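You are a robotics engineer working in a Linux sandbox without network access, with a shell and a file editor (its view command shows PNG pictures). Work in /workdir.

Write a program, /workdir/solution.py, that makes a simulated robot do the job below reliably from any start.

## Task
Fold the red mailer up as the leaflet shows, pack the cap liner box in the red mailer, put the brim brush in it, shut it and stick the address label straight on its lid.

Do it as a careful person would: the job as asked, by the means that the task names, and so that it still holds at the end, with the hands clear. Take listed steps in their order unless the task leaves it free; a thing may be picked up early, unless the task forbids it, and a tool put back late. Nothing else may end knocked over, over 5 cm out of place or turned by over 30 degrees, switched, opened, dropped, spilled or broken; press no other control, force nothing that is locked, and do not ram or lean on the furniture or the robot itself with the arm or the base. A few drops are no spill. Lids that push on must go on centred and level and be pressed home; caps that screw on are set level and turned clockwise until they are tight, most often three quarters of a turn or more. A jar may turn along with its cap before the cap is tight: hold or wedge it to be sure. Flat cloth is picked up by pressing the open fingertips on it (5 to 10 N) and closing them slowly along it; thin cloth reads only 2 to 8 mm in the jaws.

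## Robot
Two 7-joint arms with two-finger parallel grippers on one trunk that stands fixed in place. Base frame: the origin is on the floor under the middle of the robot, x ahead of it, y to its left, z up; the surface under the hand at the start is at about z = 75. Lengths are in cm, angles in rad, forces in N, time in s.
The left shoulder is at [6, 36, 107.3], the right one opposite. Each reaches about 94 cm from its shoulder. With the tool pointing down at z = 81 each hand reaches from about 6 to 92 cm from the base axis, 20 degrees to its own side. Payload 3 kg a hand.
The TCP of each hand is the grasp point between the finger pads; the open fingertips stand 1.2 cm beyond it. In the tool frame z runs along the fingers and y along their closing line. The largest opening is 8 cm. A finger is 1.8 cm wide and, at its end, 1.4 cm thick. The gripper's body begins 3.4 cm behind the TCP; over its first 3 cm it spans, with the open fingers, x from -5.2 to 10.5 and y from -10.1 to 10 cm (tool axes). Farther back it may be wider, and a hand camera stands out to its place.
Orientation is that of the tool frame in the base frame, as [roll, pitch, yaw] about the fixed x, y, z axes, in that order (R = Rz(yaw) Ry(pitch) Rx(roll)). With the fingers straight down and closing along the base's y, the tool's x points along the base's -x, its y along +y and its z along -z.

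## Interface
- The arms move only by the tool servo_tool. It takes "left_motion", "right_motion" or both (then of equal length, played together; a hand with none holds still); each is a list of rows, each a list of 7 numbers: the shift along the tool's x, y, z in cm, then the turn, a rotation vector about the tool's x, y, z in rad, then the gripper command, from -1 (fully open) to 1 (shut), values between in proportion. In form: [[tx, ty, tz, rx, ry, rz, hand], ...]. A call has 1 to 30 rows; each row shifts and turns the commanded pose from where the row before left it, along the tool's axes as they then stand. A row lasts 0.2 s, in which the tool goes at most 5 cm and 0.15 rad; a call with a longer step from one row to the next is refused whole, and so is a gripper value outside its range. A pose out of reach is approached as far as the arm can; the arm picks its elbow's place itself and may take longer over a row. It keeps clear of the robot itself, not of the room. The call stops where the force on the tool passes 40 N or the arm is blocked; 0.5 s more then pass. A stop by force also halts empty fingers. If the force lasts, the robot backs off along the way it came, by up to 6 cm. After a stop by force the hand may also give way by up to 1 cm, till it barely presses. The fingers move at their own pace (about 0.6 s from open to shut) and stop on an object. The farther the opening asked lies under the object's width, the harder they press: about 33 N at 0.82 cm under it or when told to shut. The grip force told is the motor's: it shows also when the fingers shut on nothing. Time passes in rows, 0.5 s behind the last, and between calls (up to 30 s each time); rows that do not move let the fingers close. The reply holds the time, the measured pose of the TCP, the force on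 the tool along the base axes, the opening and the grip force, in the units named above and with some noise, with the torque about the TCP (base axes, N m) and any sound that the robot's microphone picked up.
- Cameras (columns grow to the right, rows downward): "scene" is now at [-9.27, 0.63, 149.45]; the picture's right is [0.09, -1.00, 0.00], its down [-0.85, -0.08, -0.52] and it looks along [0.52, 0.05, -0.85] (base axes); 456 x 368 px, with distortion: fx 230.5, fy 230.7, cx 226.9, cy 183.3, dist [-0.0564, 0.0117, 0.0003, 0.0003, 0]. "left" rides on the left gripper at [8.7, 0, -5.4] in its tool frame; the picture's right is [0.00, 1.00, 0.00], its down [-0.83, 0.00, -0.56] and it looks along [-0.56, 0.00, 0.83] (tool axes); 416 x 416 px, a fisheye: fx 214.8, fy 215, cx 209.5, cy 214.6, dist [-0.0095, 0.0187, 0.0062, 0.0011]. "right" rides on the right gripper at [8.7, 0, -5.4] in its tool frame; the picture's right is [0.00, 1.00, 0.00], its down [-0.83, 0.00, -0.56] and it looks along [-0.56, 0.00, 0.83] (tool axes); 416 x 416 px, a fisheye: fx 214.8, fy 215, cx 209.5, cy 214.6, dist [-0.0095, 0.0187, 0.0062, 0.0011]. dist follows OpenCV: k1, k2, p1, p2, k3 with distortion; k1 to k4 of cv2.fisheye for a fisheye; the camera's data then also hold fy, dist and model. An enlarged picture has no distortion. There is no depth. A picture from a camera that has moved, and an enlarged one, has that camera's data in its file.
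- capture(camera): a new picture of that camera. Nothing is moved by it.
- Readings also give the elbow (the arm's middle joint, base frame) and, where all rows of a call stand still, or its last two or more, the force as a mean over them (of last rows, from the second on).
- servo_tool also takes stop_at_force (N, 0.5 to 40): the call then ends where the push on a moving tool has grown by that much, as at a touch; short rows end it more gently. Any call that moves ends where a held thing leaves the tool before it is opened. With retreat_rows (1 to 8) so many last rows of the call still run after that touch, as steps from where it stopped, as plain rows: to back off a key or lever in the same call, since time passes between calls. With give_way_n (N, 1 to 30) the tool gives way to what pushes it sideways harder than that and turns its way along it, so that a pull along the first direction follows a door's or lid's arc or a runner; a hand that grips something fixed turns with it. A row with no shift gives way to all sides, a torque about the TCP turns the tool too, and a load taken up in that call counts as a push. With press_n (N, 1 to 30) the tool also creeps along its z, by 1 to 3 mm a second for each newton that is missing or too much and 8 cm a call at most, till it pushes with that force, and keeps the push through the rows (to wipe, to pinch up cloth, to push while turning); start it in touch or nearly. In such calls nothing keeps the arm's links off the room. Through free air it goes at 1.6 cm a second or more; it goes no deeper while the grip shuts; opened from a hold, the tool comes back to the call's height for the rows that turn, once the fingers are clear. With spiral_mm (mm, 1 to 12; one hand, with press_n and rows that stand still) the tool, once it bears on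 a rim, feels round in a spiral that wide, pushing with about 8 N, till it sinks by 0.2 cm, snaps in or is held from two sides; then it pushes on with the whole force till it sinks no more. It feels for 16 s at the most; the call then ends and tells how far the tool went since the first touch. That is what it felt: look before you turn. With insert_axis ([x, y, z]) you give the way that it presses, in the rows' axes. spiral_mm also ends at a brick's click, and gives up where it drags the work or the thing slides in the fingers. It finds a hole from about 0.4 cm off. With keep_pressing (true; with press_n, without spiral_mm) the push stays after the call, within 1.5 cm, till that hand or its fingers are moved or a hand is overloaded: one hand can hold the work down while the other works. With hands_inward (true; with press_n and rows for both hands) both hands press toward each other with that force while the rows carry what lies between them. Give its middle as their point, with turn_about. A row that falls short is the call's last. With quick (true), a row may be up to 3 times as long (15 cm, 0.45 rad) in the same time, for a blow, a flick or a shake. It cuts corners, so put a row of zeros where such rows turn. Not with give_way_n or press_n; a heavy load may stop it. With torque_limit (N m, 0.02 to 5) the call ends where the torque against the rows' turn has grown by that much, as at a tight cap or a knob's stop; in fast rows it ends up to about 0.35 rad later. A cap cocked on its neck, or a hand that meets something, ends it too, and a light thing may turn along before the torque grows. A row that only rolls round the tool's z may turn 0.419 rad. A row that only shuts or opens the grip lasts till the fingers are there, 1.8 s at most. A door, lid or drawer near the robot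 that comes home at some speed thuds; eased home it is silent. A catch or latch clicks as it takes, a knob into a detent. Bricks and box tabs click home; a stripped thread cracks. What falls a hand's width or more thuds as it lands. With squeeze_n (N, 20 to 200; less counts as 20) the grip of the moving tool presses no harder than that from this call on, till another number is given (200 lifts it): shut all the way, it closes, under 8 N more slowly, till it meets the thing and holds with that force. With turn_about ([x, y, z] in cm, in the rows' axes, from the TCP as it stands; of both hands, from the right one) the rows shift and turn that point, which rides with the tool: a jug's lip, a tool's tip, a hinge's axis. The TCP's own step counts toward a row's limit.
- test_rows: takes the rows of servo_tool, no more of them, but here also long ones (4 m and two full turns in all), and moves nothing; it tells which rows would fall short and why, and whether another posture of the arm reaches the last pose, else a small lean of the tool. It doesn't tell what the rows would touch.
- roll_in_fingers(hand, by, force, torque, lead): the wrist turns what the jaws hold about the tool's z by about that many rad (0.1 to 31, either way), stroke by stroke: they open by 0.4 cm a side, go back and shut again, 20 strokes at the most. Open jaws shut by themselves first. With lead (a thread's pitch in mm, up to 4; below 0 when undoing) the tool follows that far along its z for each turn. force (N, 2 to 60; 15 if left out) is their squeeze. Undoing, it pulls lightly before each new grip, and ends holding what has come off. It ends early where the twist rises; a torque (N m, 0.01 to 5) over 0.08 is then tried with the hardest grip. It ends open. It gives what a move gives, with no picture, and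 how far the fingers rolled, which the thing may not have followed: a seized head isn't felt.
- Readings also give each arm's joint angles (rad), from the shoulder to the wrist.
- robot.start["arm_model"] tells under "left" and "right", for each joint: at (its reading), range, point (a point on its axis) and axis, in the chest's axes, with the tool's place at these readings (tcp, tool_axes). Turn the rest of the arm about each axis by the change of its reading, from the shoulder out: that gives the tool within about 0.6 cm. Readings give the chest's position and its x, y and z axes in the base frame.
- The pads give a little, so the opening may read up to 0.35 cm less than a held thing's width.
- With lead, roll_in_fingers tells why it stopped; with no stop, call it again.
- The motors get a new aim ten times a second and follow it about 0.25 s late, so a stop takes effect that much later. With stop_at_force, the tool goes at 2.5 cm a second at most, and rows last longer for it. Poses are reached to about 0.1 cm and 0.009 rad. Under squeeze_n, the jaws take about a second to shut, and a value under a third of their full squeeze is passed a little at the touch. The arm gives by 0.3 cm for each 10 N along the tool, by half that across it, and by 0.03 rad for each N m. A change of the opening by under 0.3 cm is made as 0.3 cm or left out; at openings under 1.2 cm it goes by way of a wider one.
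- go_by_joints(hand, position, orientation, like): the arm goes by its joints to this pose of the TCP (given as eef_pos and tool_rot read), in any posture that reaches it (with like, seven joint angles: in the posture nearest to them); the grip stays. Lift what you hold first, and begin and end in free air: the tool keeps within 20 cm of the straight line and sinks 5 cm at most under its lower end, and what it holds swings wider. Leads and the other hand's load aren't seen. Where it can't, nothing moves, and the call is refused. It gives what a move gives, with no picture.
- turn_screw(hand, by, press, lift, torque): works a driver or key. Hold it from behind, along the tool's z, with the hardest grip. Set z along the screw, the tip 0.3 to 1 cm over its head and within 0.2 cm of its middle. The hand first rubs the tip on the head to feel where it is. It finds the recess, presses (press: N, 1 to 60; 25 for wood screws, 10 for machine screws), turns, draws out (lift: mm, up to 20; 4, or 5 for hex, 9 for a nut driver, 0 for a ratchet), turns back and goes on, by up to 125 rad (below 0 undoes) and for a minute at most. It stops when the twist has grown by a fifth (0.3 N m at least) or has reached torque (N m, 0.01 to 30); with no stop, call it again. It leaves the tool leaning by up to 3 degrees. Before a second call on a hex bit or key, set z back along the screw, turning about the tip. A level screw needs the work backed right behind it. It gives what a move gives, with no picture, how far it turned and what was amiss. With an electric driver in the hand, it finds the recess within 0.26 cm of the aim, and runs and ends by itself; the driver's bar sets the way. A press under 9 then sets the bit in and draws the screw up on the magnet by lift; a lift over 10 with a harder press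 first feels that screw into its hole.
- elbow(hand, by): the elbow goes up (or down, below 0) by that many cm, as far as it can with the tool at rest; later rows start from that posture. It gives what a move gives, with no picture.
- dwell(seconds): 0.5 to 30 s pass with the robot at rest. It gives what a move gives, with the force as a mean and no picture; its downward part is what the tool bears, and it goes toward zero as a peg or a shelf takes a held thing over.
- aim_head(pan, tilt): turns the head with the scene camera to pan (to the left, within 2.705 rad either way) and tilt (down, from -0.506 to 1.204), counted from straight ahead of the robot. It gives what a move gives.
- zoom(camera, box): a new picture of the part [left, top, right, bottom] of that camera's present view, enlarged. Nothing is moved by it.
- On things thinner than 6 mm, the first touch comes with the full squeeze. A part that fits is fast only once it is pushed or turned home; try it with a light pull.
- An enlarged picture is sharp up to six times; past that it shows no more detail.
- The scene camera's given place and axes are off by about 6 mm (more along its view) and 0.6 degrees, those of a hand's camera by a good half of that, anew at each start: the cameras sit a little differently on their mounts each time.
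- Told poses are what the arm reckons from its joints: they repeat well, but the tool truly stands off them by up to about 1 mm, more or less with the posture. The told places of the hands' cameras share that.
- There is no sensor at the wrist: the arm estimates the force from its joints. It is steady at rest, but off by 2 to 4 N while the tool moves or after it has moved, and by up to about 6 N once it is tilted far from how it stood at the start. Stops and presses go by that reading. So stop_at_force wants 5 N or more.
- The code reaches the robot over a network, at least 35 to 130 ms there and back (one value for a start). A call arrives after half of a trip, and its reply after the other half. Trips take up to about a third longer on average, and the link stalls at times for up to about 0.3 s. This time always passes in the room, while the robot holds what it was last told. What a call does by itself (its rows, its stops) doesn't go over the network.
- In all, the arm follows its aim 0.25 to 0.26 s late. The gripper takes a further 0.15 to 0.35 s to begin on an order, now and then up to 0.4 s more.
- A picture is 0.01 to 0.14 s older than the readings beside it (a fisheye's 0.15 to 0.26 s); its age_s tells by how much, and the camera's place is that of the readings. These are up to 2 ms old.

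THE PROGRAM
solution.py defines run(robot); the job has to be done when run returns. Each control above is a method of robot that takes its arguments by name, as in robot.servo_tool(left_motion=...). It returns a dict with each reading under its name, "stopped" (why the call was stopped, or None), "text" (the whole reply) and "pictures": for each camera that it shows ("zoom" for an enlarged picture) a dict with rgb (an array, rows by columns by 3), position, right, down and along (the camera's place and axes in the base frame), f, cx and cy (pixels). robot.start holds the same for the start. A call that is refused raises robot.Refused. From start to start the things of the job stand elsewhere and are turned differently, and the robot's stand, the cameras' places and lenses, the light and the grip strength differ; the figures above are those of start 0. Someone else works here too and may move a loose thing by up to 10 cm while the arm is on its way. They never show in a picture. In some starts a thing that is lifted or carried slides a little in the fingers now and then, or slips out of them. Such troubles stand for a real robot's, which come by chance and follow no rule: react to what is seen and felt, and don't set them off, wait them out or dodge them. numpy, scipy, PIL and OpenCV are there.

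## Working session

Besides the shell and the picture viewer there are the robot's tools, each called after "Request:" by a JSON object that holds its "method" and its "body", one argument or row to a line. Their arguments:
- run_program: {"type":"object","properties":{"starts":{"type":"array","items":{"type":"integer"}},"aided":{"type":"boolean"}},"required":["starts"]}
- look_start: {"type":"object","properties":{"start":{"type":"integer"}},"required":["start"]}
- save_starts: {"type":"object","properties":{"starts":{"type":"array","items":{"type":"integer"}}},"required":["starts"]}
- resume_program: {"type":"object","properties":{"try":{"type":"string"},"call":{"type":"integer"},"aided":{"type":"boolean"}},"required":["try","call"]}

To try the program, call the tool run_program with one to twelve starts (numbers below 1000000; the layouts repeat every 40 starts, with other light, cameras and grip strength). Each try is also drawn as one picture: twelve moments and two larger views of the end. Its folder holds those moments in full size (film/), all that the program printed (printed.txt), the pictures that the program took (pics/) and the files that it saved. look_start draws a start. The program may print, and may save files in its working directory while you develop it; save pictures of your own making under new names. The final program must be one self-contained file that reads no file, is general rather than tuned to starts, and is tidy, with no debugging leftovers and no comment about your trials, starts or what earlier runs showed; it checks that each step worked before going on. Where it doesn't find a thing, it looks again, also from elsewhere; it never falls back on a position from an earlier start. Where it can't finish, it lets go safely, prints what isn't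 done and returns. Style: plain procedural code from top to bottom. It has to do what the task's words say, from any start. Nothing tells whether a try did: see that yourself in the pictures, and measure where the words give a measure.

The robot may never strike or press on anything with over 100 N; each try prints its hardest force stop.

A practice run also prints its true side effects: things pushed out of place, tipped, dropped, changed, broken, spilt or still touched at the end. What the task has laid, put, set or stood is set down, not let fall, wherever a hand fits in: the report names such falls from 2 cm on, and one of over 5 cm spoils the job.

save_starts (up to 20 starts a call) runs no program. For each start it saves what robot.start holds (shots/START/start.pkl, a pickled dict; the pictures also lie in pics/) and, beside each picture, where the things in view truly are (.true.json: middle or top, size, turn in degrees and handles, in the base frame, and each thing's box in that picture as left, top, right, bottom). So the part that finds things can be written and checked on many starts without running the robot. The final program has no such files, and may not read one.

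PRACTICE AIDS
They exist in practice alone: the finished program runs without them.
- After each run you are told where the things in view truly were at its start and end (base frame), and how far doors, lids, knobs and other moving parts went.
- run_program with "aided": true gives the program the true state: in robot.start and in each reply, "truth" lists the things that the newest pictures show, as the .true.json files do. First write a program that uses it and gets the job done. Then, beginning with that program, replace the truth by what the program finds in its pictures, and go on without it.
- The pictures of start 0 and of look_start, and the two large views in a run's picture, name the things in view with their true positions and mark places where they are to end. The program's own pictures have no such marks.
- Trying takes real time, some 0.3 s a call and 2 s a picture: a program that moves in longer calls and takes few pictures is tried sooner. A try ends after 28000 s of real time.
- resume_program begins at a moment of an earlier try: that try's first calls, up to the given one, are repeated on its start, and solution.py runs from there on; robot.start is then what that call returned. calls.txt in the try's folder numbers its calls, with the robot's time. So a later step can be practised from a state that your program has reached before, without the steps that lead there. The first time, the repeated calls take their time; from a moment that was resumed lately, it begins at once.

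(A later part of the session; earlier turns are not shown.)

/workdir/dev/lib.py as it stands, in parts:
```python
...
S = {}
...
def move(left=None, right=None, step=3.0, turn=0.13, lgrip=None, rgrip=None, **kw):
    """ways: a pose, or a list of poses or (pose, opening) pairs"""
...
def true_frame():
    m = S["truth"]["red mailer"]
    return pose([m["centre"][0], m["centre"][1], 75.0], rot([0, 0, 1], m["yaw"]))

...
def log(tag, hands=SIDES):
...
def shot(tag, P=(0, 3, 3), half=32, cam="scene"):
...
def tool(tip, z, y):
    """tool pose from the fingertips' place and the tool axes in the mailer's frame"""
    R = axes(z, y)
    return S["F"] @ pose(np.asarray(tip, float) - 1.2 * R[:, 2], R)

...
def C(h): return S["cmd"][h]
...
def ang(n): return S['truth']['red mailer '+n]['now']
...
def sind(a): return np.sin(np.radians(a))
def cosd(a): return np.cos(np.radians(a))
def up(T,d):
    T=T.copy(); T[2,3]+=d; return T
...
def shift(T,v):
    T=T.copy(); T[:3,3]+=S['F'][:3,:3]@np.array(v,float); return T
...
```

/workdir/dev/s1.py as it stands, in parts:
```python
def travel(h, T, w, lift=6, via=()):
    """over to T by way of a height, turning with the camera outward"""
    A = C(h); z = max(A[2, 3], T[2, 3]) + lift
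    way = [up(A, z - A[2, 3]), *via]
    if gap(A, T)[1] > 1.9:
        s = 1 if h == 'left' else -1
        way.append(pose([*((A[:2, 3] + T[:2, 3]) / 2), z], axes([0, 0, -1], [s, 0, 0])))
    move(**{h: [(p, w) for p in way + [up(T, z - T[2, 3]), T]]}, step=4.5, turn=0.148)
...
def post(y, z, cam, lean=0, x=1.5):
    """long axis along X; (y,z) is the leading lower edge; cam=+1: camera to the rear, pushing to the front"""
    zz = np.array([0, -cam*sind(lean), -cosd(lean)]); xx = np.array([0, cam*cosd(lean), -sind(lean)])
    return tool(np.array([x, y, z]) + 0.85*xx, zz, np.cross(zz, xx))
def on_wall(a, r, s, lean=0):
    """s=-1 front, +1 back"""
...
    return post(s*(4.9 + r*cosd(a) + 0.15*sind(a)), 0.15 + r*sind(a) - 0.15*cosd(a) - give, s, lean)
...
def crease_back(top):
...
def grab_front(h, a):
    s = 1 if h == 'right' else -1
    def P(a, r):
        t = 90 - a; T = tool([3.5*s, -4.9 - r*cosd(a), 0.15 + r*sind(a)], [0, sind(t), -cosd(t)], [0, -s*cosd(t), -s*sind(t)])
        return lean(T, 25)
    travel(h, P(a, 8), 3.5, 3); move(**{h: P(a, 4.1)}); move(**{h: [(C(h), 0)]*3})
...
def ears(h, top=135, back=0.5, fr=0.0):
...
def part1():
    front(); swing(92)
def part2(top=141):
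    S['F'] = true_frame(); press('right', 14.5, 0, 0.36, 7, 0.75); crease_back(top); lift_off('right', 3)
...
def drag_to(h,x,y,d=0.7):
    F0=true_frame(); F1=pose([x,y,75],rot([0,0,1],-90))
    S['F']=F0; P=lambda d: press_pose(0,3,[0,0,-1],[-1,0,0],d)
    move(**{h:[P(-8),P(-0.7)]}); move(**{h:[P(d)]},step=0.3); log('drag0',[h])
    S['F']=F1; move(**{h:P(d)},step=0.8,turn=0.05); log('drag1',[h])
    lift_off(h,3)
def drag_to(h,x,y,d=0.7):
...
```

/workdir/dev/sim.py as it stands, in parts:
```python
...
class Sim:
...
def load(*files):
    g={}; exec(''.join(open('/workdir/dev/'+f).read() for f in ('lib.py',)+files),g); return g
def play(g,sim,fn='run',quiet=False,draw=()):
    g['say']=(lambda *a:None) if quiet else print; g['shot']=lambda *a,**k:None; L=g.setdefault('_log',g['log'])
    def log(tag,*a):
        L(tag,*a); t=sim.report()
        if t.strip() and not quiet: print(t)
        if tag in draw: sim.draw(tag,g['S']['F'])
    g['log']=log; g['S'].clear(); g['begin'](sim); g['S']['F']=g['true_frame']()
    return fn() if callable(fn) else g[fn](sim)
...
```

```bash
cd /workdir; ls; ls dev; cat dev/lib.py
```

```text
__pycache__
dev
last
m.png
pics
runs
shots
shots.jpg
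solution.py
start0
dr
dry.py
e1.py
e2.py
e3.py
e4.py
e5.py
e6.py
e7.py
e8.py
e9.py
geo.py
lay0.png
lay1.png
lib.py
mk
ortho.png
reach.py
s1.py
sim.py
survey.py
t1.py
t2.py
t3.py
ts
v1.py
v2.py
v3.py
import time
import cv2
import numpy as np
from scipy.spatial.transform import Rotation as Rot
from PIL import Image

S = {}
class Halt(Exception): pass
SIDES = ("left", "right")

def unit(v):
    v = np.asarray(v, float)
    return v / np.linalg.norm(v)

def rot(axis, deg):
    return Rot.from_rotvec(unit(axis) * np.radians(deg)).as_matrix()

def pose(p, R):
    T = np.eye(4); T[:3, :3] = R; T[:3, 3] = p
    return T

def axes(z, y):
    z = unit(z); y = np.asarray(y, float); y = unit(y - z * (y @ z))
    return np.column_stack([np.cross(y, z), y, z])

def note(r):
    S["last"] = r
    for h in SIDES:
        if h + "_eef_pos" in r:
            S[h] = pose(r[h + "_eef_pos"], Rot.from_euler("xyz", r[h + "_tool_rot"]).as_matrix())
    for t in r.get("truth", []) or []:
        S.setdefault("truth", {})[t["name"]] = t
    return r

def begin(robot):
    S["robot"] = robot
    note(robot.start)
    S["cmd"] = {h: S[h].copy() for h in SIDES}
    S["grip"] = {h: float(np.clip(1 - robot.start[h + "_width"] / 4, -1, 1)) for h in SIDES}

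def between(A, B, s):
    w = Rot.from_matrix(A[:3, :3].T @ B[:3, :3]).as_rotvec()
    return pose(A[:3, 3] + s * (B[:3, 3] - A[:3, 3]), A[:3, :3] @ Rot.from_rotvec(w * s).as_matrix())

def gap(A, B):
    return np.linalg.norm(A[:3, 3] - B[:3, 3]), Rot.from_matrix(A[:3, :3].T @ B[:3, :3]).magnitude()

def row(A, B, g):
    D = np.linalg.inv(A) @ B
    return [*map(float, D[:3, 3]), *map(float, Rot.from_matrix(D[:3, :3]).as_rotvec()), float(g)]

def move(left=None, right=None, step=3.0, turn=0.13, lgrip=None, rgrip=None, **kw):
    """ways: a pose, or a list of poses or (pose, opening) pairs"""
    ways = {}
    for h, w, g in (("left", left, lgrip), ("right", right, rgrip)):
        if g is not None:
            S["grip"][h] = 1 - g / 4
            if w is None: w = S["cmd"][h]
        if w is not None:
            w = w if isinstance(w, list) else [w]
            ways[h] = []; g = S["grip"][h]
            for p in w:
                if isinstance(p, tuple): p, g = p[0], 1 - p[1] / 4
                ways[h].append((p, g))
    n = max(len(w) for w in ways.values())
    at = {h: (S['cmd'][h], S['grip'][h]) for h in ways}
    track = {h: [] for h in ways}
    for i in range(n):
        to = {h: w[min(i, len(w) - 1)] for h, w in ways.items()}
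        k = max(max(int(np.ceil(max(gap(at[h][0], to[h][0])[0] / step, gap(at[h][0], to[h][0])[1] / turn) - 1e-6)) for h in ways), 1)
        for h in ways:
            track[h] += [(between(at[h][0], to[h][0], (j + 1) / k), at[h][1] + (to[h][1] - at[h][1]) * (j + 1) / k) for j in range(k)]
        at = to
    total = len(next(iter(track.values())))
    for i in range(0, total, 30):
        args = {}
        for h in ways:
            seq = [(S['cmd'][h], 0)] + track[h][i:i + 30]
            S['cmd'][h], S['grip'][h] = seq[-1]
            args[h + "_motion"] = [row(a[0], b[0], np.clip(b[1], -1, 1)) for a, b in zip(seq, seq[1:])]
        r = note(S["robot"].servo_tool(**args, **kw))
        for h in ways:
            odd = [k for k in r if k.startswith(h + " hand")]
            for k in odd: say("  !!", k, r[k][:90])
            if r["stopped"] or odd or "press_n" in kw or "give_way_n" in kw:
                S["cmd"][h] = S[h].copy()
        if r["stopped"]:
            say("  stopped:", r["stopped"][:75])
            if "stop_at_force" not in kw and not S.get("goon"): log("STOP"); raise Halt
            break
    return r

def jump(h, T, like=None):
    kw = {} if like is None else {"like": list(map(float, like))}
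    r = note(S["robot"].go_by_joints(hand=h, position=T[:3, 3].tolist(), orientation=Rot.from_matrix(T[:3, :3]).as_euler("xyz").tolist(), **kw))
    S["cmd"][h] = T.copy()
    return r

def snap(cam, box=None):
    if box is None:
        return note(S["robot"].capture(camera=cam))["pictures"][cam]
    return note(S["robot"].zoom(camera=cam, box=[int(b) for b in box]))["pictures"]["zoom"]

def project(pic, P):
    P = np.asarray(P, float) - np.asarray(pic["position"])
    x, y, z = P @ np.asarray(pic["right"]), P @ np.asarray(pic["down"]), P @ np.asarray(pic["along"])
    if pic.get("model") == "fisheye":
        r = np.hypot(x, y) + 1e-9
        t = np.arctan2(r, z); k = pic["dist"]
        d = t * (1 + k[0] * t**2 + k[1] * t**4 + k[2] * t**6 + k[3] * t**8)
        u, v = d * x / r, d * y / r
    else:
        z = np.maximum(z, 1e-3)
        u, v = x / z, y / z
        if "dist" in pic:
            k1, k2, p1, p2, k3 = pic["dist"]
            q = np.minimum(u * u + v * v, 4)
            s = 1 + k1 * q + k2 * q * q + k3 * q**3
            u, v = u * s + 2 * p1 * u * v + p2 * (q + 2 * u * u), v * s + p1 * (q + 2 * v * v) + 2 * p2 * u * v
    return np.stack([pic["f"] * u + pic["cx"], pic.get("fy", pic["f"]) * v + pic["cy"]], -1)

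def flat(pic, F, x0, x1, y0, y1, res, z=0.0):
    X, Y = np.meshgrid(np.arange(x0, x1, res), np.arange(y1, y0, -res))
    P = np.stack([X, Y, np.full_like(X, z)], -1) @ F[:3, :3].T + F[:3, 3]
    uv = project(pic, P).astype(np.float32)
    return cv2.remap(np.ascontiguousarray(pic["rgb"]), uv[..., 0], uv[..., 1], cv2.INTER_LINEAR)

def zoom_at(cam, pic, P, half):
    u, v = project(pic, P)
    H, W = pic["rgb"].shape[:2]
    u = np.clip(u, half, W - half); v = np.clip(v, half, H - half)
    return snap(cam, [u - half, v - half, u + half, v + half])

def true_frame():
    m = S["truth"]["red mailer"]
    return pose([m["centre"][0], m["centre"][1], 75.0], rot([0, 0, 1], m["yaw"]))

DOWN = axes([0, 0, -1], [0, 1, 0])
def save(name, im):
    Image.fromarray(np.ascontiguousarray(im)).save(name)
def fmt(v, n=2):
    return np.round(np.asarray(v, float), n).tolist()

SHORT = {"front wall":"F","back wall":"B","lid":"lid","tuck flap":"tuck","left lid wing":"Lw","right lid wing":"Rw",
 "left front ear":"LFe","right front ear":"RFe","left back ear":"LBe","right back ear":"RBe","left outer wall":"Lo","left wall top":"Lt",
 "left inner wall":"Li","right outer wall":"Ro","right wall top":"Rt","right inner wall":"Ri"}
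def angles():
    t = {x["name"]: x for x in S["last"].get("truth", []) or []}
    s = " ".join(f"{v}={t['red mailer '+k]['now']:.0f}" for k, v in SHORT.items() if "red mailer " + k in t and abs(t['red mailer '+k]['now'])>=0.5)
    m = t.get("red mailer")
    return (f"@{m['centre']} {m['yaw']} t{m.get('tilt')} " if m else "") + s
def log(tag, hands=SIDES):
    r = S["last"]; Fi = np.linalg.inv(S["F"])
    s = f"[{tag}] t={r.get('time')} "
    for h in hands:
        if h + "_eef_pos" in r:
            tip = Fi @ S[h] @ [0, 0, 1.2, 1]
            s += f"{h[0].upper()} tip{fmt(tip[:3])} f{fmt(Fi[:3,:3] @ r[h + '_wrist_force'],1)} w{r[h+'_width']} "+(f"q{fmt(r[h+'_joint angles'],1)} " if S.get('q') and h+'_joint angles' in r else '')
    for k in r:
        if "reach" in k or "sound" in k or "heard" in k: s += f" <{k}: {r[k]}>"
    say(s + angles())
FILM = []
def shot(tag, P=(0, 3, 3), half=32, cam="scene"):
    if cam == "scene" and "scenepic" in S: pic = S["scenepic"]
    else:
        pic = snap(cam)
        if cam == "scene": S["scenepic"] = pic
    z = zoom_at(cam, pic, (S["F"] @ [*P, 1])[:3], half) if half else pic
    im = cv2.resize(np.ascontiguousarray(z["rgb"]), (456, 373))
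    im = np.clip(im * (110 / np.median(im)), 0, 255).astype(np.uint8)
    cv2.putText(im, tag, (4, 16), 0, 0.55, (255, 255, 0), 1, cv2.LINE_AA)
    FILM.append(im)
    say(f"   shot {tag}: {angles()}")
    n = min(4, len(FILM)); ims = FILM + [np.zeros_like(im)] * (-len(FILM) % n)
    save("shots.jpg", np.vstack([np.hstack(ims[i:i + n]) for i in range(0, len(ims), n)]))
def tool(tip, z, y):
    """tool pose from the fingertips' place and the tool axes in the mailer's frame"""
    R = axes(z, y)
    return S["F"] @ pose(np.asarray(tip, float) - 1.2 * R[:, 2], R)

def say(*a):
    with open("log.txt", "a") as f: print(*a, file=f)
def hold(h, n=8):
    r = move(**{h: [S["cmd"][h]] * 6}, press_n=n, keep_pressing=True)
    return r
def C(h): return S["cmd"][h]
def low(R):
    """how far the shut fingers' lowest corner lies below the middle of their tips (R: tool axes, z up)"""
    return 0.75 * abs(R[2, 0]) + 1.35 * abs(R[2, 1])
def ang(n): return S['truth']['red mailer '+n]['now']
def press_pose(x,y,z,ya,depth,w=0):
    R=axes(z,ya); l=0.75*abs(R[2,0])+(w/2+1.35)*abs(R[2,1])
    return tool([x,y,0.3+l-depth],z,ya)
def sind(a): return np.sin(np.radians(a))
def cosd(a): return np.cos(np.radians(a))
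def up(T,d):
    T=T.copy(); T[2,3]+=d; return T
def along(T,d):
    T=T.copy(); T[:3,3]+=d*T[:3,2]; return T
def shift(T,v):
    T=T.copy(); T[:3,3]+=S['F'][:3,:3]@np.array(v,float); return T
def lift_off(h,d=8):
    move(**{h:[up(C(h),0.4),up(C(h),0.9),up(C(h),1.8),up(C(h),d)]})
def drag_to(h,x,y):
    F0=true_frame(); F1=pose([x,y,75],rot([0,0,1],-90))
    S['F']=F0; P=lambda d: press_pose(0,3,[0,0,-1],[-1,0,0],d)
    move(**{h:[P(-8),P(-0.7)]}); move(**{h:[P(0.2)]},step=0.3); move(**{h:[C(h)]*2},press_n=15); log('drag0',[h])
    T=C(h).copy(); S['F']=F1; G=P(0); G[2,3]=T[2,3]; move(**{h:G},step=0.6,turn=0.05,press_n=15); log('drag1',[h])
    lift_off(h)
def W(a,r,x,off=0,t=None):  # tool along a front wall at angle a, tips r from the hinge; camera to the right
    t=90-a if t is None else t
    zz=np.array([0,sind(t),-cosd(t)]); u=np.array([0,cosd(t),sind(t)])
    return tool(np.array([x,-4.9-r*cosd(a),0.15+r*sind(a)])+off*u,zz,-u)
def crease(a0,top,r,x):
    def Q(a,t,w): return W(a,r,x,0,t),w
    way=[(W(a,r,x),0) for a in np.linspace(a0,125,8)]
    for s in np.linspace(0,1,8)[1:]:
        a=125+(top-125)*s; t=-35+30*s; g=a-90+t
        w=0.5+(6.1-r)*sind(g)+1.0*s
        T=shift(W(a,r,x,w/2,t),0.15*np.array([0,-sind(a),-cosd(a)]))
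        way.append((T,w))
    move(right=way+[way[-1]]*5,step=1); log(f'crease{top}',['right'])
    out=[(shift(W(a,r+(top-a)*0.03,x,w/2+0.5,-5),0.15*np.array([0,-sind(a),-cosd(a)])),w+1) for a in np.linspace(top,top-50,6)]
    move(right=out+[up(out[-1][0],5)],step=0.7); log('rel',['right'])
def repinch(r,x):
    S['F']=true_frame(); a=ang('front wall')
    move(right=[W(a,8.5,x),W(a,r,x)],rgrip=3); move(right=[C('right')]*2,rgrip=0); log('pinch',['right'])
    return a

def run(robot):
    begin(robot)
    try: main()
    except Halt: pass
```

```bash
cd /workdir/dev; cat s1.py; cat e8.py; cat mk; cat ts; cat t1.py
```

```text
def travel(h, T, w, lift=6, via=()):
    """over to T by way of a height, turning with the camera outward"""
    A = C(h); z = max(A[2, 3], T[2, 3]) + lift
    way = [up(A, z - A[2, 3]), *via]
    if gap(A, T)[1] > 1.9:
        s = 1 if h == 'left' else -1
        way.append(pose([*((A[:2, 3] + T[:2, 3]) / 2), z], axes([0, 0, -1], [s, 0, 0])))
    move(**{h: [(p, w) for p in way + [up(T, z - T[2, 3]), T]]}, step=4.5, turn=0.148)
def press(h, x, y, lean, w, depth=0.8):
    s = 1 if h == 'right' else -1
    H = lambda d: press_pose(x, y, [-lean*s, 0, -1], [0, -s, 0], d)
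    travel(h, H(-0.6), w, 3); move(**{h: H(depth)}, step=0.3); log('hold', [h])
def front():
    S['F']=true_frame()
    def at(a):
        w=np.interp(a,[0,30,60],[5.6,3.6,1.6])
        return along(W(a,6.1,5.5,w/2-0.15,30),np.interp(a,[30,60],[2.0,2.5])),w
    out=shift(at(0)[0],[0,-2.5,0])
    press('left', -6, 4.3, 0.3, 8, 0.7)
    move(right=[up(out,8),out,at(-3)],rgrip=5.6)
    move(right=[at(b) for b in range(0,66,5)],step=1)
    move(right=[W(62,3.6,5.5)]*3,rgrip=0); log('pinch', ['right'])
def pitched(T, p):
    H = S['F'] @ pose([0, 4.9, 0.15], np.eye(3))
    return H @ pose([0, 0, 0], rot([1, 0, 0], -p)) @ np.linalg.inv(H) @ T
def lean(T, t):
    """turned about the closing axis through the fingertips, wrist going toward the camera's side"""
    return T @ pose([0, 0, 1.2], rot([0, 1, 0], -t)) @ pose([0, 0, -1.2], np.eye(3))
def swing(top):
    lift_off('left', 2.5); press('left', -10, 16.2, 0.36, 1.5, 0.65)
    P = lambda p: pitched(W(max(62 - p, 20), 3.6, 5.5), p)
    way = [P(p) for p in np.linspace(0, top, 13)]
    move(right=way + [way[-1]], step=1.5); log('swing')
    move(right=[P(p) for p in np.linspace(top, 0.55*top, 6)], step=1.5); log('swung', [])
    lift_off('left', 3); move(left=[shift(C('left'), [-5, 0, 16]), tool([-17, 18, 24], [0, 0, -1], [0, 1, 0])], step=4)
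    move(right=[P(p) for p in np.linspace(0.55*top, 0, 7)], step=1.5); log('down', ['right'])
    move(right=[W(b, 3.6, 5.5) for b in [*np.linspace(62, 118, 6), *np.linspace(118, 70, 6)]], step=1.5)
    move(right=[C('right')]*2, rgrip=3); move(right=along(C('right'), -5)); log('let go', [])
def post(y, z, cam, lean=0, x=1.5):
    """long axis along X; (y,z) is the leading lower edge; cam=+1: camera to the rear, pushing to the front"""
    zz = np.array([0, -cam*sind(lean), -cosd(lean)]); xx = np.array([0, cam*cosd(lean), -sind(lean)])
    return tool(np.array([x, y, z]) + 0.85*xx, zz, np.cross(zz, xx))
def on_wall(a, r, s, lean=0):
    """s=-1 front, +1 back"""
    give = np.interp(a, [100, 140], [0, 0.15])
    return post(s*(4.9 + r*cosd(a) + 0.15*sind(a)), 0.15 + r*sind(a) - 0.15*cosd(a) - give, s, lean)
def crease_front(top):
    way = [post(-11, 3.6, -1), post(-8, 4.4, -1), post(-6, 5.5, -1)] + [on_wall(a, np.interp(a, [90, 130, 157], [5.5, 5, 5]), -1) for a in np.linspace(90, top, 10)]
    travel('left', way[0], 7, 0, [shift(way[0], [-8, -1, 8])])
    for k in (4, 7, 10): move(left=way[k - 4 + (k > 4):k], step=1); log(f'F{k}', ['left'])
    move(left=way[10:] + [way[-1]], step=1); log('F')
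    move(left=way[:2:-1] + [post(-8, 5.5, -1), post(-8, 10, -1, 0, -6)], step=1.5); log('Frel', [])
def crease_back(top):
    tilt = lambda a: np.interp(a, [100, 135], [22, 0])
    way = [on_wall(a, np.interp(a, [60, 90, 130], [6.0, 5.8, 5.0]), 1, tilt(a)) for a in np.linspace(70, top, 10)]
    start = post(20, 5, 1, 22)
    move(left=[shift(start, [-8, 0, 15]), shift(start, [0, 0, 5]), start], lgrip=7, step=4, turn=0.148); log('behind', [])
    for k in (1, 4): move(left=way[max(0, k - 3):k], step=1); log(f'B{k}', ['left'])
    move(left=way[4:] + [way[-1]], step=1); log('B')
    move(left=way[:1:-1] + [post(10, 6, 1, 20), post(12, 23, 1, 5, -4)], step=2); log('Brel', [])
    move(left=tool([-16, 5, 24], [0, 0, -1], [0, 1, 0]), step=4)
def grab_front(h, a):
    s = 1 if h == 'right' else -1
    def P(a, r):
        t = 90 - a; T = tool([3.5*s, -4.9 - r*cosd(a), 0.15 + r*sind(a)], [0, sind(t), -cosd(t)], [0, -s*cosd(t), -s*sind(t)])
        return lean(T, 25)
    travel(h, P(a, 8), 3.5, 3); move(**{h: P(a, 4.1)}); move(**{h: [(C(h), 0)]*3})
    move(**{h: [P(b, 4.1) for b in np.linspace(a, 80, 3)] + [up(P(80, 4.1), -0.2)]}, step=1); log('grab', [h])
def finger(s, tip, t, az, w):
    """the inner finger's end at tip; tool leaning out to side s by t, turned toward the front by az, camera on the low side"""
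    d = np.array([s*cosd(az), -sind(az), 0]); across = np.array([s*sind(az), cosd(az), 0])
    return tool(tip + across*(w/2 + 0.7), -d*sind(t) - [0, 0, cosd(t)], [d[1], -d[0], 0]), w
def ears(h, top=135, back=0.5, fr=0.0):
    s = 1 if h == 'right' else -1
    def at(a, e, r, z, off):   # e=+1 back ear, -1 front ear
        g = np.interp(a, [0, 90], [1.1, 1.25])
        return np.array([s*(8 + r*cosd(a) + g*sind(a)), e*(4.9 + off - r*sind(a) + g*cosd(a)), z])
    A = np.linspace(-12, top, 11); I = lambda a, v: np.interp(a, [-10, 20, 45, 70, 95, 130], v)
    way = [finger(s, at(a, -1, 3.3, 3.2, fr), 5, 90, 4) for a in A]
    travel(h, shift(way[0][0], [2*s, 0, 0]), 4, 4)
    move(**{h: way}, step=1.2); log('front ear', [h])
    move(**{h: [way[-2], way[-3], way[-4], shift(way[-5][0], [3*s, 0, 1])]}, step=1.5); log('rel', [])
    way = [finger(s, at(a, 1, I(a, [3.9, 3.6, 3.3, 3.3, 3.3, 3.2]), I(a, [3.6, 3.6, 3.6, 3.4, 3.2, 3]), back), I(a, [40, 33, 24, 17, 12, 8]), I(a, [45, 55, 70, 78, 82, 88]), I(a, [2, 2, 3, 4, 4, 4])) for a in A]
    move(**{h: [(shift(way[0][0], [3.5*s, -4, 0.5]), 2), shift(way[0][0], [3.5*s, 0, 0])]}, step=2)
    move(**{h: way[:5]}, step=1.2); log('ear45', [h])
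    move(**{h: way[5:]}, step=1.2); log('back ear', [h])
    move(**{h: [way[-2], way[-3], way[-4], shift(way[-5][0], [3*s, -1, 1])]}, step=1.5); log('rel', [])
def roller(s, x, z, y=-1.5, w=8):
    """upright, closing along X, camera to the front; x: the inner finger's pad"""
    return tool([s*(x + w/2), y, z], [0, 0, -1], [-1, 0, 0]), w
def roll(h):
    s = 1 if h == 'right' else -1; P = lambda x, z, y=-2.2: roller(s, x + 1.35, z, y)
    travel(h, P(22.5, 0.6)[0], 8, 4); move(**{h: [P(22.2, -0.05), P(20.85, -0.05)]}, step=0.5); log('touch', [h])
    move(**{h: [P(20.7, 1), P(20.1, 2.8), P(18.8, 5.0), P(16.5, 7.2)]}, step=0.7); log('lift', [h])
    move(**{h: [P(14, 8.0), P(10.5, 8.6, -1.5), P(7, 9.4, -1)]}, step=1); log('up', [h])
    move(**{h: [roller(s, 5.5, 9.2, -0.5), roller(s, 4.6, 7, 0)]}, step=1); log('over', [h])
def tuck_in(h):
    s = 1 if h == 'right' else -1
    move(**{h: [roller(s, 4.6, 5, 0), roller(s, 5, 3.6, 0, 7)]}, step=0.7); log('down', [h])
    move(**{h: [roller(s, 6, 2.9, 0, 4.2), roller(s, 7, 2.6, 0, 2)]}, step=0.3); log('close', [h])
    move(**{h: [roller(s, 7.5, 2.6, 0, 0.95)]*3}, step=0.3); log('shut', [h])
def part1():
    front(); swing(92)
def part2(top=141):
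    S['F'] = true_frame(); press('right', 14.5, 0, 0.36, 7, 0.75); crease_back(top); lift_off('right', 3)
def part3(h='left'):
    o = 'right' if h == 'left' else 'left'
    S['F'] = true_frame(); grab_front(o, ang('front wall')); S['F'] = true_frame(); ears(h, fr=0.5); roll(h); tuck_in(h)
def drag_to(h,x,y,d=0.7):
    F0=true_frame(); F1=pose([x,y,75],rot([0,0,1],-90))
    S['F']=F0; P=lambda d: press_pose(0,3,[0,0,-1],[-1,0,0],d)
    move(**{h:[P(-8),P(-0.7)]}); move(**{h:[P(d)]},step=0.3); log('drag0',[h])
    S['F']=F1; move(**{h:P(d)},step=0.8,turn=0.05); log('drag1',[h])
    lift_off(h,3)
def drag_to(h,x,y,d=0.7):
    for i in range(5):
        F0=true_frame(); F1=pose([x,y,75],rot([0,0,1],-90))
        if gap(F0,F1)[0]<0.7 and gap(F0,F1)[1]<0.05: break
        S['F']=F0; P=lambda d: press_pose(0,2,[0,0,-1],[0,1,0],d)
        move(**{h:[P(-5),P(-0.7)]}); move(**{h:[P(d)]},step=0.3)
        S['F']=F1; S['goon']=1; r=move(**{h:P(d)},step=0.8,turn=0.05); log('drag',[h]); S['goon']=0
        if r['stopped']: say(r['text'][:600])
        lift_off(h,3)
def main():
    drag_to('left',47.2,14)
    part1(); part2()
#!/bin/bash
cd /workdir/dev; cat lib.py "$@" > ../solution.py; python3 -m py_compile ../solution.py
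python3 ${1:-t1.py} | sed 's/R+:R[it]=[0-9]* //g; s/R-:R[it]=[0-9]*//g; s/ t=[0-9.]*//; s/ w[0-9.]* @/ @/' | sed "s,R[+-]p*:F=[0-9]*,,g" | grep -v '^ *$'
from sim import *
g=load('s1.py'); globals().update(g)
try: play(g,Sim(at=(47.5,14,-90),ang={'front wall':70,'back wall':50}),lambda:(move(left=tool([-17, 18, 27], [0, 0, -1], [0, 1, 0])),part2(),part3()),draw=('ear45','lift','up','over','down','close'))
except Halt: pass
```

View /workdir/start0/pics/000_scene.png

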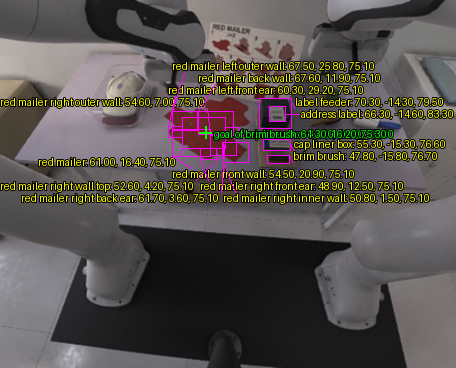

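```bash
cd /workdir; ls runs | tail -5; cat runs/029_start12/calls.txt | cut -c1-110 | tail -50; cat last; cat dev/geo.py
```

```text
025_start12
026_start12
027_start12
028_start12
029_start12
1 3.6 s servo_tool
2 5.2 s servo_tool
3 7.7 s servo_tool
4 9.1 s servo_tool
5 10.5 s servo_tool
6 12.1 s servo_tool
7 13.5 s servo_tool
8 14.9 s servo_tool
9 16.0 s servo_tool
10 17.6 s servo_tool
11 18.6 s servo_tool
12 20.0 s servo_tool
13 21.6 s servo_tool
14 23.1 s servo_tool
15 27.9 s servo_tool
16 31.4 s servo_tool
17 32.5 s servo_tool
18 33.9 s servo_tool
19 35.5 s servo_tool
20 37.1 s servo_tool
21 40.5 s servo_tool
22 41.2 s servo_tool
23 42.6 s servo_tool
24 45.5 s servo_tool
25 48.3 s servo_tool
26 49.9 s servo_tool
27 54.9 s servo_tool
28 57.1 s servo_tool
29 58.1 s servo_tool
30 60.4 s servo_tool
31 62.0 s servo_tool
32 66.8 s servo_tool
33 69.2 s servo_tool
34 70.3 s servo_tool
35 71.5 s servo_tool
36 73.4 s servo_tool
#!/bin/bash
d=$(ls -d /workdir/runs/* | tail -${1:-1} | head -1); echo $d; cat $d/log.txt; cp $d/shots.jpg /workdir/shots.jpg 2>/dev/null; date +%T
from lib import *
import pickle
AM=pickle.load(open('/workdir/shots/0/start.pkl','rb'))['arm_model']
CH=np.array([0,0,107.3])
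def rodr(a,t):
    K=np.array([[0,-a[2],a[1]],[a[2],0,-a[0]],[-a[1],a[0],0]]); return np.eye(3)+np.sin(t)*K+(1-np.cos(t))*K@K
def fk(h,q):
    m=AM[h]; R=np.eye(3); t=np.zeros(3); P=[];A=[]
    for i in range(7):
        a=unit(m['axis'][i]); p=np.array(m['point'][i])+CH
        P.append(R@p+t); A.append(R@a)
        Q=rodr(a,q[i]-m['at'][i]); t=t+R@(p-Q@p); R=R@Q
    Ra=np.array(m['tool_axes']).T
    return pose(R@(np.array(m['tcp'])+CH)+t,R@Ra),np.array(P),np.array(A)
def ik(h,T,q0=None,it=120):
    m=AM[h]; lim=np.array(m['range']); q=np.array(m['at'] if q0 is None else q0,float)
    for k in range(it):
        X,P,A=fk(h,q)
        e=np.r_[(T[:3,3]-X[:3,3])/50,Rot.from_matrix(T[:3,:3]@X[:3,:3].T).as_rotvec()]
        if np.linalg.norm(e)<2e-4: break
        J=np.vstack([np.cross(A,X[:3,3]-P).T/50,A.T]); n=np.linalg.norm(e)
        if n>0.15: e*=0.15/n
        free=np.ones(7)
        for _ in range(2):
            Jf=J*free; dq=Jf.T@np.linalg.solve(Jf@Jf.T+1e-4*np.eye(6),e)
            bad=((q+dq<lim[:,0])|(q+dq>lim[:,1]))
            if not bad.any(): break
            free[bad]=0
        q=np.clip(q+dq,lim[:,0],lim[:,1])
    X=fk(h,q)[0]
    return q,gap(X,T)
def spheres(h,q,w):
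    """hand, wrist and forearm as spheres: (centre, radius, part)"""
    T,P,A=fk(h,q); out=[]
    def tl(p,r,n): out.append((*(T@[*p,1])[:3],r,n))
    for s in (-1,1):
        for x in (-0.3,0.3):
            for z,y in ((0.55,0.7),(-0.2,0.7),(-1.2,1.3),(-2.2,1.9),(-3,1.9)): tl((x,s*(w/2+y),z),0.68,0)
    for y in np.linspace(-8.6,8.6,9):
        for x in (-0.5,0.5): tl((x,y,-5.0),1.6,1)
        for x in (-1,1): tl((x,y*0.95,-7.2),2.1,1); tl((x,y*0.9,-9.0),2.1,1)
    tl((9.4,0,-6.4),2.1,2)
    for s in np.linspace(0,1,4): tl((3+5*s,0,-10+2.5*s),0.8,2)
    for z in (-12.5,-14.5): tl((0,0,z),4.5,3)
    sg=1
    tl((5.0,5.0*(-1 if h=='right' else 1),-14.3),2.6,3)
    for z,r in ((-18,4.8),(-21,5),(-25,4.4)): tl((0,0,z),r,4)
    W=P[5]; a6=A[5]*(1 if h=='right' else -1); a5=unit(P[3]-W)
    mid=(T@[0,0,-20.7,1])[:3]
    out.append((*((W+mid)/2),5.2,4))
    for s,r in ((0,5.2),(4,5),(9,4.8)): out.append((*(W+a6*s),r,5))
    for s in (6,12,18): out.append((*(W+a5*s+a6*8),4.2,5))
    for s in (22,28,34): out.append((*(W+a5*s+a6*1),6,5))
    return np.array(out)
def apart(a,b):
    d=np.linalg.norm(a[:,None,:3]-b[None,:,:3],axis=2)-a[:,None,3]-b[None,:,3]
    i,j=np.unravel_index(d.argmin(),d.shape); return d[i,j],int(a[i,4]),int(b[j,4])
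```

```bash
cd /workdir/dev; python3 - <<'E'
s=open('s1.py').read()
a=s.index('def crease_back'); b=s.index('def grab_front')
s=s[:a]+'''def crease_back(top):
    tilt = lambda a: np.interp(a, [100, 135], [22, 0])
    arc = lambda a, r: post(4.9 + r*cosd(a), r*sind(a), 1, 22)
    way = [on_wall(a, np.interp(a, [90, 130], [5.6, 5.0]), 1, tilt(a)) for a in np.linspace(92, top, 8)]
    start = post(23, 12.5, 1, 22)
    move(left=[shift(start, [-8, 0, 9]), shift(start, [0, 0, 6]), start], lgrip=7, step=4, turn=0.148); log('behind', [])
    move(left=[arc(a, 18.5) for a in (45, 55, 65, 75, 82)], step=2); log('B1', ['left'])
    move(left=[arc(86, 13), arc(90, 9), way[0]], step=2); log('B2', ['left'])
    move(left=way[1:] + [way[-1]], step=1); log('B')
    move(left=way[::-1] + [post(10, 6, 1, 22), post(12, 23, 1, 5, -4)], step=2); log('Brel', [])
    move(left=tool([-16, 5, 24], [0, 0, -1], [0, 1, 0]), step=4)
'''+s[b:]
open('s1.py','w').write(s)
E
time ./ts
```

```text
[hold] R tip[14.52, -0.0, 0.58] f[-3.3, -0.0, 27.5] @[47.5, 14.0, 75.2] -90 t0 F=70 B=48 lid=-1 Ri=1
[behind] @[47.5, 13.9, 75.2] -90 t0 F=70 B=48 lid=-1 Ri=1
[B1] L tip[1.5, 8.28, 18.0] f[0.0, 0.8, -0.2] @[47.5, 13.9, 75.2] -90 t0 F=70 B=71 lid=16 tuck=4 Rt=-1 Ri=1
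      L+:tuck=1 L-:tuck=0 
[B2] L tip[1.5, 5.76, 5.49] f[-0.3, 5.0, 2.5] @[47.4, 13.9, 75.2] -90 t0 F=70 B=91 lid=3 Rt=-1 Ri=1
      L+:B=5 L+:lid=5 L+:tuck=2 L-:B=3 L-:lid=3 L-:tuck=1 
[B] L tip[1.49, 2.05, 3.69] f[-1.0, 5.1, 13.9] w6.99 R tip[14.58, -0.02, 0.58] f[-0.4, -1.0, 26.8] @[47.4, 13.9, 75.2] -90 t0 F=70 B=137 lid=4 LBe=-3 RBe=-3 Rt=-1 Ri=1
      L+:B=9 L-:B=6  near-1.0(5, 5)
[Brel] @[47.4, 14.0, 75.2] -90 t0 F=70 B=78 lid=3 Ri=1
      L+:B=9 L-:B=5  near-1.0(5, 5)
[grab] R tip[3.51, -5.65, 4.19] f[-0.8, -1.7, 7.0] @[47.4, 13.9, 75.2] -90 t0 F=80 B=78 lid=3
[front ear] L tip[-9.32, -2.15, 3.24] f[-3.2, 2.1, 1.2] @[47.4, 13.8, 75.2] -90 t0 F=80 B=78 lid=3 LFe=137
      L-:LFe=7    
[rel] @[47.3, 13.9, 75.2] -90 t0 F=80 B=78 lid=3 LFe=79
      L-:LFe=4    
[ear45] L tip[-13.27, 4.53, 3.63] f[-2.3, -0.4, 1.3] @[47.4, 13.8, 75.1] -90 t0 F=80 B=81 lid=3 LFe=79 LBe=59
      L-:LBe=12    
[back ear] L tip[-9.37, 2.32, 3.07] f[-2.5, -1.3, 2.4] @[47.5, 13.8, 75.2] -90 t0 F=80 B=77 lid=3 LFe=79 LBe=129
      L-:LBe=5    
[rel] @[47.4, 13.9, 75.2] -90 t0 F=80 B=78 lid=3 LFe=79 LBe=74
      L-:LBe=3    
[touch] L tip[-26.35, -2.19, 0.0] f[-7.3, 0.4, 1.7] @[47.4, 13.8, 75.2] -90 t0 F=80 B=78 lid=3 LFe=79 LBe=74
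      L+:table=6 L-:Li=8 L-:table=7  
[lift] L tip[-21.85, -2.2, 7.2] f[-0.0, -0.0, 0.0] @[47.4, 13.9, 75.2] -90 t0 F=80 B=78 lid=3 LFe=79 LBe=74 Lt=8 Li=7
      L-:Li=10    
[up] L tip[-12.35, -1.0, 9.4] f[-0.0, -0.0, 0.0] @[47.4, 13.9, 75.2] -90 t0 F=80 B=78 lid=3 LFe=79 LBe=74 Lt=8 Li=7
[over] L tip[-8.6, 0.0, 7.0] f[-0.0, -0.0, -0.0] @[47.4, 13.9, 75.2] -90 t0 F=80 B=78 lid=3 LFe=79 LBe=74 Lt=8 Li=7
[down] L tip[-8.5, 0.0, 3.6] f[-0.0, -0.0, -0.0] @[47.4, 13.9, 75.2] -90 t0 F=80 B=78 lid=3 LFe=79 LBe=74 Lt=8 Li=7
[close] L tip[-8.01, -0.01, 2.61] f[-0.2, -0.6, 0.4] @[47.4, 13.9, 75.2] -90 t0 F=80 B=78 lid=3 LFe=79 LBe=75 Lt=8 Li=7
      L+:LBe=3    near1.5(5, 5)
[shut] L tip[-7.98, -0.01, 2.61] f[-0.4, -0.3, 0.4] @[47.4, 13.9, 75.2] -90 t0 F=80 B=78 lid=3 LFe=86 LBe=74 Lt=8 Li=7
      L+:LBe=4 L+p:LFe=1   near1.5(5, 5)
real	0m20.503s
user	0m20.373s
sys	0m0.133s
```

```bash
cd /workdir/dev; python3 - <<'E'
s=open('s1.py').read()
a=s.index('def roller'); b=s.index('def part1')
s=s[:a]+'''def jaw(s, x, z, w, t=0, y=-1.0, f=1):
    """closing along X, camera to the front, leaning out by t; (x, z): the pad's end of the inner (f=1) or outer (f=-1) finger"""
    u = np.array([s*cosd(t), 0, -sind(t)])
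    return tool(np.array([s*x, y, z]) + f*u*w/2, [-s*sind(t), 0, -cosd(t)], -s*u), w
def raise_side(h):
    s = 1 if h == 'right' else -1; o = 'right' if h == 'left' else 'left'
    P = lambda x, z, t=30, w=5: jaw(s, x, z, w, t, -1, -1)
    travel(h, P(23.5, 4)[0], 5, 4); held = C(o).copy()
    move(**{h: [P(23.5, 1.1)], o: up(held, 2.3)}, step=1); log('lifted')
    move(**{h: [P(20.6, 1.1)]}, step=1); move(**{h: [P(20.2, 1.5)], o: held}, step=0.7); log('under')
    A = np.linspace(15, 85, 8)
    move(**{h: [P(8.32 + r*cosd(a), r*sind(a), t, w) for a, r, t, w in zip(A, np.linspace(11.7, 10.3, 8), np.linspace(30, 15, 8), np.linspace(6, 5, 8))]}, step=1.5); log('raised', [h])
    move(**{h: [P(12, 10.5, 15), P(16, 11.5, 10), jaw(s, 21.5, 11.5, 8, 10)]}, step=2.5); log('rest', [])
def roll(h):
    s = 1 if h == 'right' else -1; P = lambda x, z, t=0, y=-1: jaw(s, x, z, 8, t, y)
    move(**{h: [P(21.5, 6.5, 15), P(18, 7, 15), P(15, 8.3, 10), P(12, 9, 5)]}, step=1.2); log('lift', [h])
    move(**{h: [P(9, 9.3), P(7, 9.0)]}, step=1); log('up', [h])
    move(**{h: [P(5.5, 8.2, 0, -0.5), P(4.8, 6.5, 0, 0)]}, step=1); log('over', [h])
def tuck_in(h):
    s = 1 if h == 'right' else -1; P = lambda x, z, w: jaw(s, x, z, w, 0, 0)
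    move(**{h: [P(4.6, 5, 7), P(5, 3.6, 5)]}, step=0.7); log('down', [h])
    move(**{h: [P(6, 2.9, 3), P(7, 2.6, 1.7)]}, step=0.3); log('close', [h])
    move(**{h: [P(7.5, 2.6, 0.95)]*3}, step=0.3); log('shut', [h])
    move(**{h: [P(6, 2.6, 4), P(6, 12, 4)]}); log('open', [])
'''+s[b:]
s=s.replace("tool([3.5*s, -4.9","tool([5*s, -4.9").replace("ears(h, fr=0.5); roll(h)","ears(h, fr=0.5); raise_side(h); roll(h)")
open('s1.py','w').write(s)
E
cat > t1.py <<'E'
from sim import *
g=load('s1.py'); globals().update(g)
try: play(g,Sim(at=(47.5,14,-90),ang={'front wall':78,'back wall':79,'left front ear':79,'left back ear':74}),lambda:(move(left=tool([-17, 0, 17], [0, 0, -1], [0, 1, 0])),grab_front('right',78),raise_side('left'),roll('left'),tuck_in('left')),draw=('under','raised','lift','over','down','close'))
except Halt: pass
E
time ./ts
```

```text
[grab] R tip[5.02, -5.64, 4.18] f[-0.4, -0.8, 6.9] @[47.5, 14.0, 75.2] -90 t0 F=80 B=78 LFe=79 LBe=74
[lifted] L tip[-21.33, -1.0, 2.35] f[0.0, 0.0, -0.0] w5.0 R tip[5.0, -5.61, 6.27] f[0.0, 0.0, -0.6] @[47.4, 14.0, 76.5] -90 t9 F=71 B=78 lid=-1 LFe=79 LBe=74 Lo=-1 Ro=-1
[under] L tip[-18.19, -0.97, 2.78] f[-6.6, 1.3, 0.2] w5.07 R tip[5.14, -5.64, 4.05] f[6.0, -1.7, 1.6] @[47.4, 13.9, 75.2] -90 t0 F=80 B=78 LFe=79 LBe=74 Lo=19 Lt=-11 Li=-12
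      L+:Li=1 L+p:Li=6   
[raised] L tip[-6.84, -1.0, 10.93] f[-1.6, 0.1, 0.6] @[47.5, 14.0, 75.2] -90 t0 F=80 B=76 LFe=83 LBe=81 Lo=64 Lt=29 Li=22
      L+:Li=2 L+p:Li=7   
[rest] @[47.5, 14.0, 75.2] -90 t0 F=80 B=78 LFe=79 LBe=74 Lo=30 Lt=9 Li=4
      L+:Li=2 L+p:Li=1  
[lift] L tip[-16.02, -1.0, 8.7] f[-1.8, -0.1, 1.6] @[47.5, 14.0, 75.2] -90 t0 F=80 B=76 LFe=81 LBe=79 Lo=57 Lt=30 Li=22
      L-:Li=2  
[up] L tip[-11.04, -1.0, 9.03] f[-1.9, 0.1, 1.1] @[47.5, 14.0, 75.2] -90 t0 F=80 B=76 LFe=89 LBe=89 Lo=87 Lt=32 Li=22
      L-:Li=2  
[over] L tip[-8.82, -0.02, 6.58] f[-0.9, -1.0, 2.5] @[47.5, 13.9, 75.2] -90 t0 F=80 B=77 LFe=87 LBe=86 Lo=78 Lt=58 Li=46
      L-:Li=4    
[down] L tip[-7.44, -0.02, 3.68] f[3.0, -1.1, 2.6] @[47.5, 14.0, 75.2] -90 t0 F=80 B=79 LFe=89 LBe=89 Lo=88 Lt=58 Li=80
      L-:Li=14  
[close] L tip[-7.7, -0.03, 2.65] f[6.8, -1.6, 1.8] @[47.5, 14.1, 75.2] -90 t0 F=80 B=79 LFe=89 LBe=90 Lo=89 Lt=53 Li=112
      L+:Lo=6 L+p:Lo=7 L-:Li=10 L-p:Li=6  
[shut] L tip[-7.74, -0.04, 2.64] f[11.3, -1.9, 1.3] @[47.5, 14.2, 75.2] -90 t0 F=80 B=79 LFe=89 LBe=90 Lo=89 Lt=52 Li=114
      L+:Lo=3 L+p:Lo=28 L-:Li=20 L-p:Li=16  
[open] @[47.5, 14.0, 75.2] -90 t0 F=80 B=78 LFe=79 LBe=75 Lo=47 Lt=29 Li=64
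      L+:Lt=3 L+p:Lo=27 L-:Li=20 L-p:Li=16    
real	0m13.172s
user	0m13.037s
sys	0m0.167s
```

```bash
cd /workdir/dev; cat > e8.py <<'E'
def main():
    drag_to('left',47.2,14)
    part1(); shot('swung'); part2(); shot('B')
    S['F'] = true_frame(); grab_front('right', ang('front wall')); S['F'] = true_frame(); ears('left', fr=0.5); shot('ears')
    raise_side('left'); shot('raised'); roll('left'); shot('over'); tuck_in('left'); shot('done')
E
./mk s1.py e8.py
```

```text
(no output)
```

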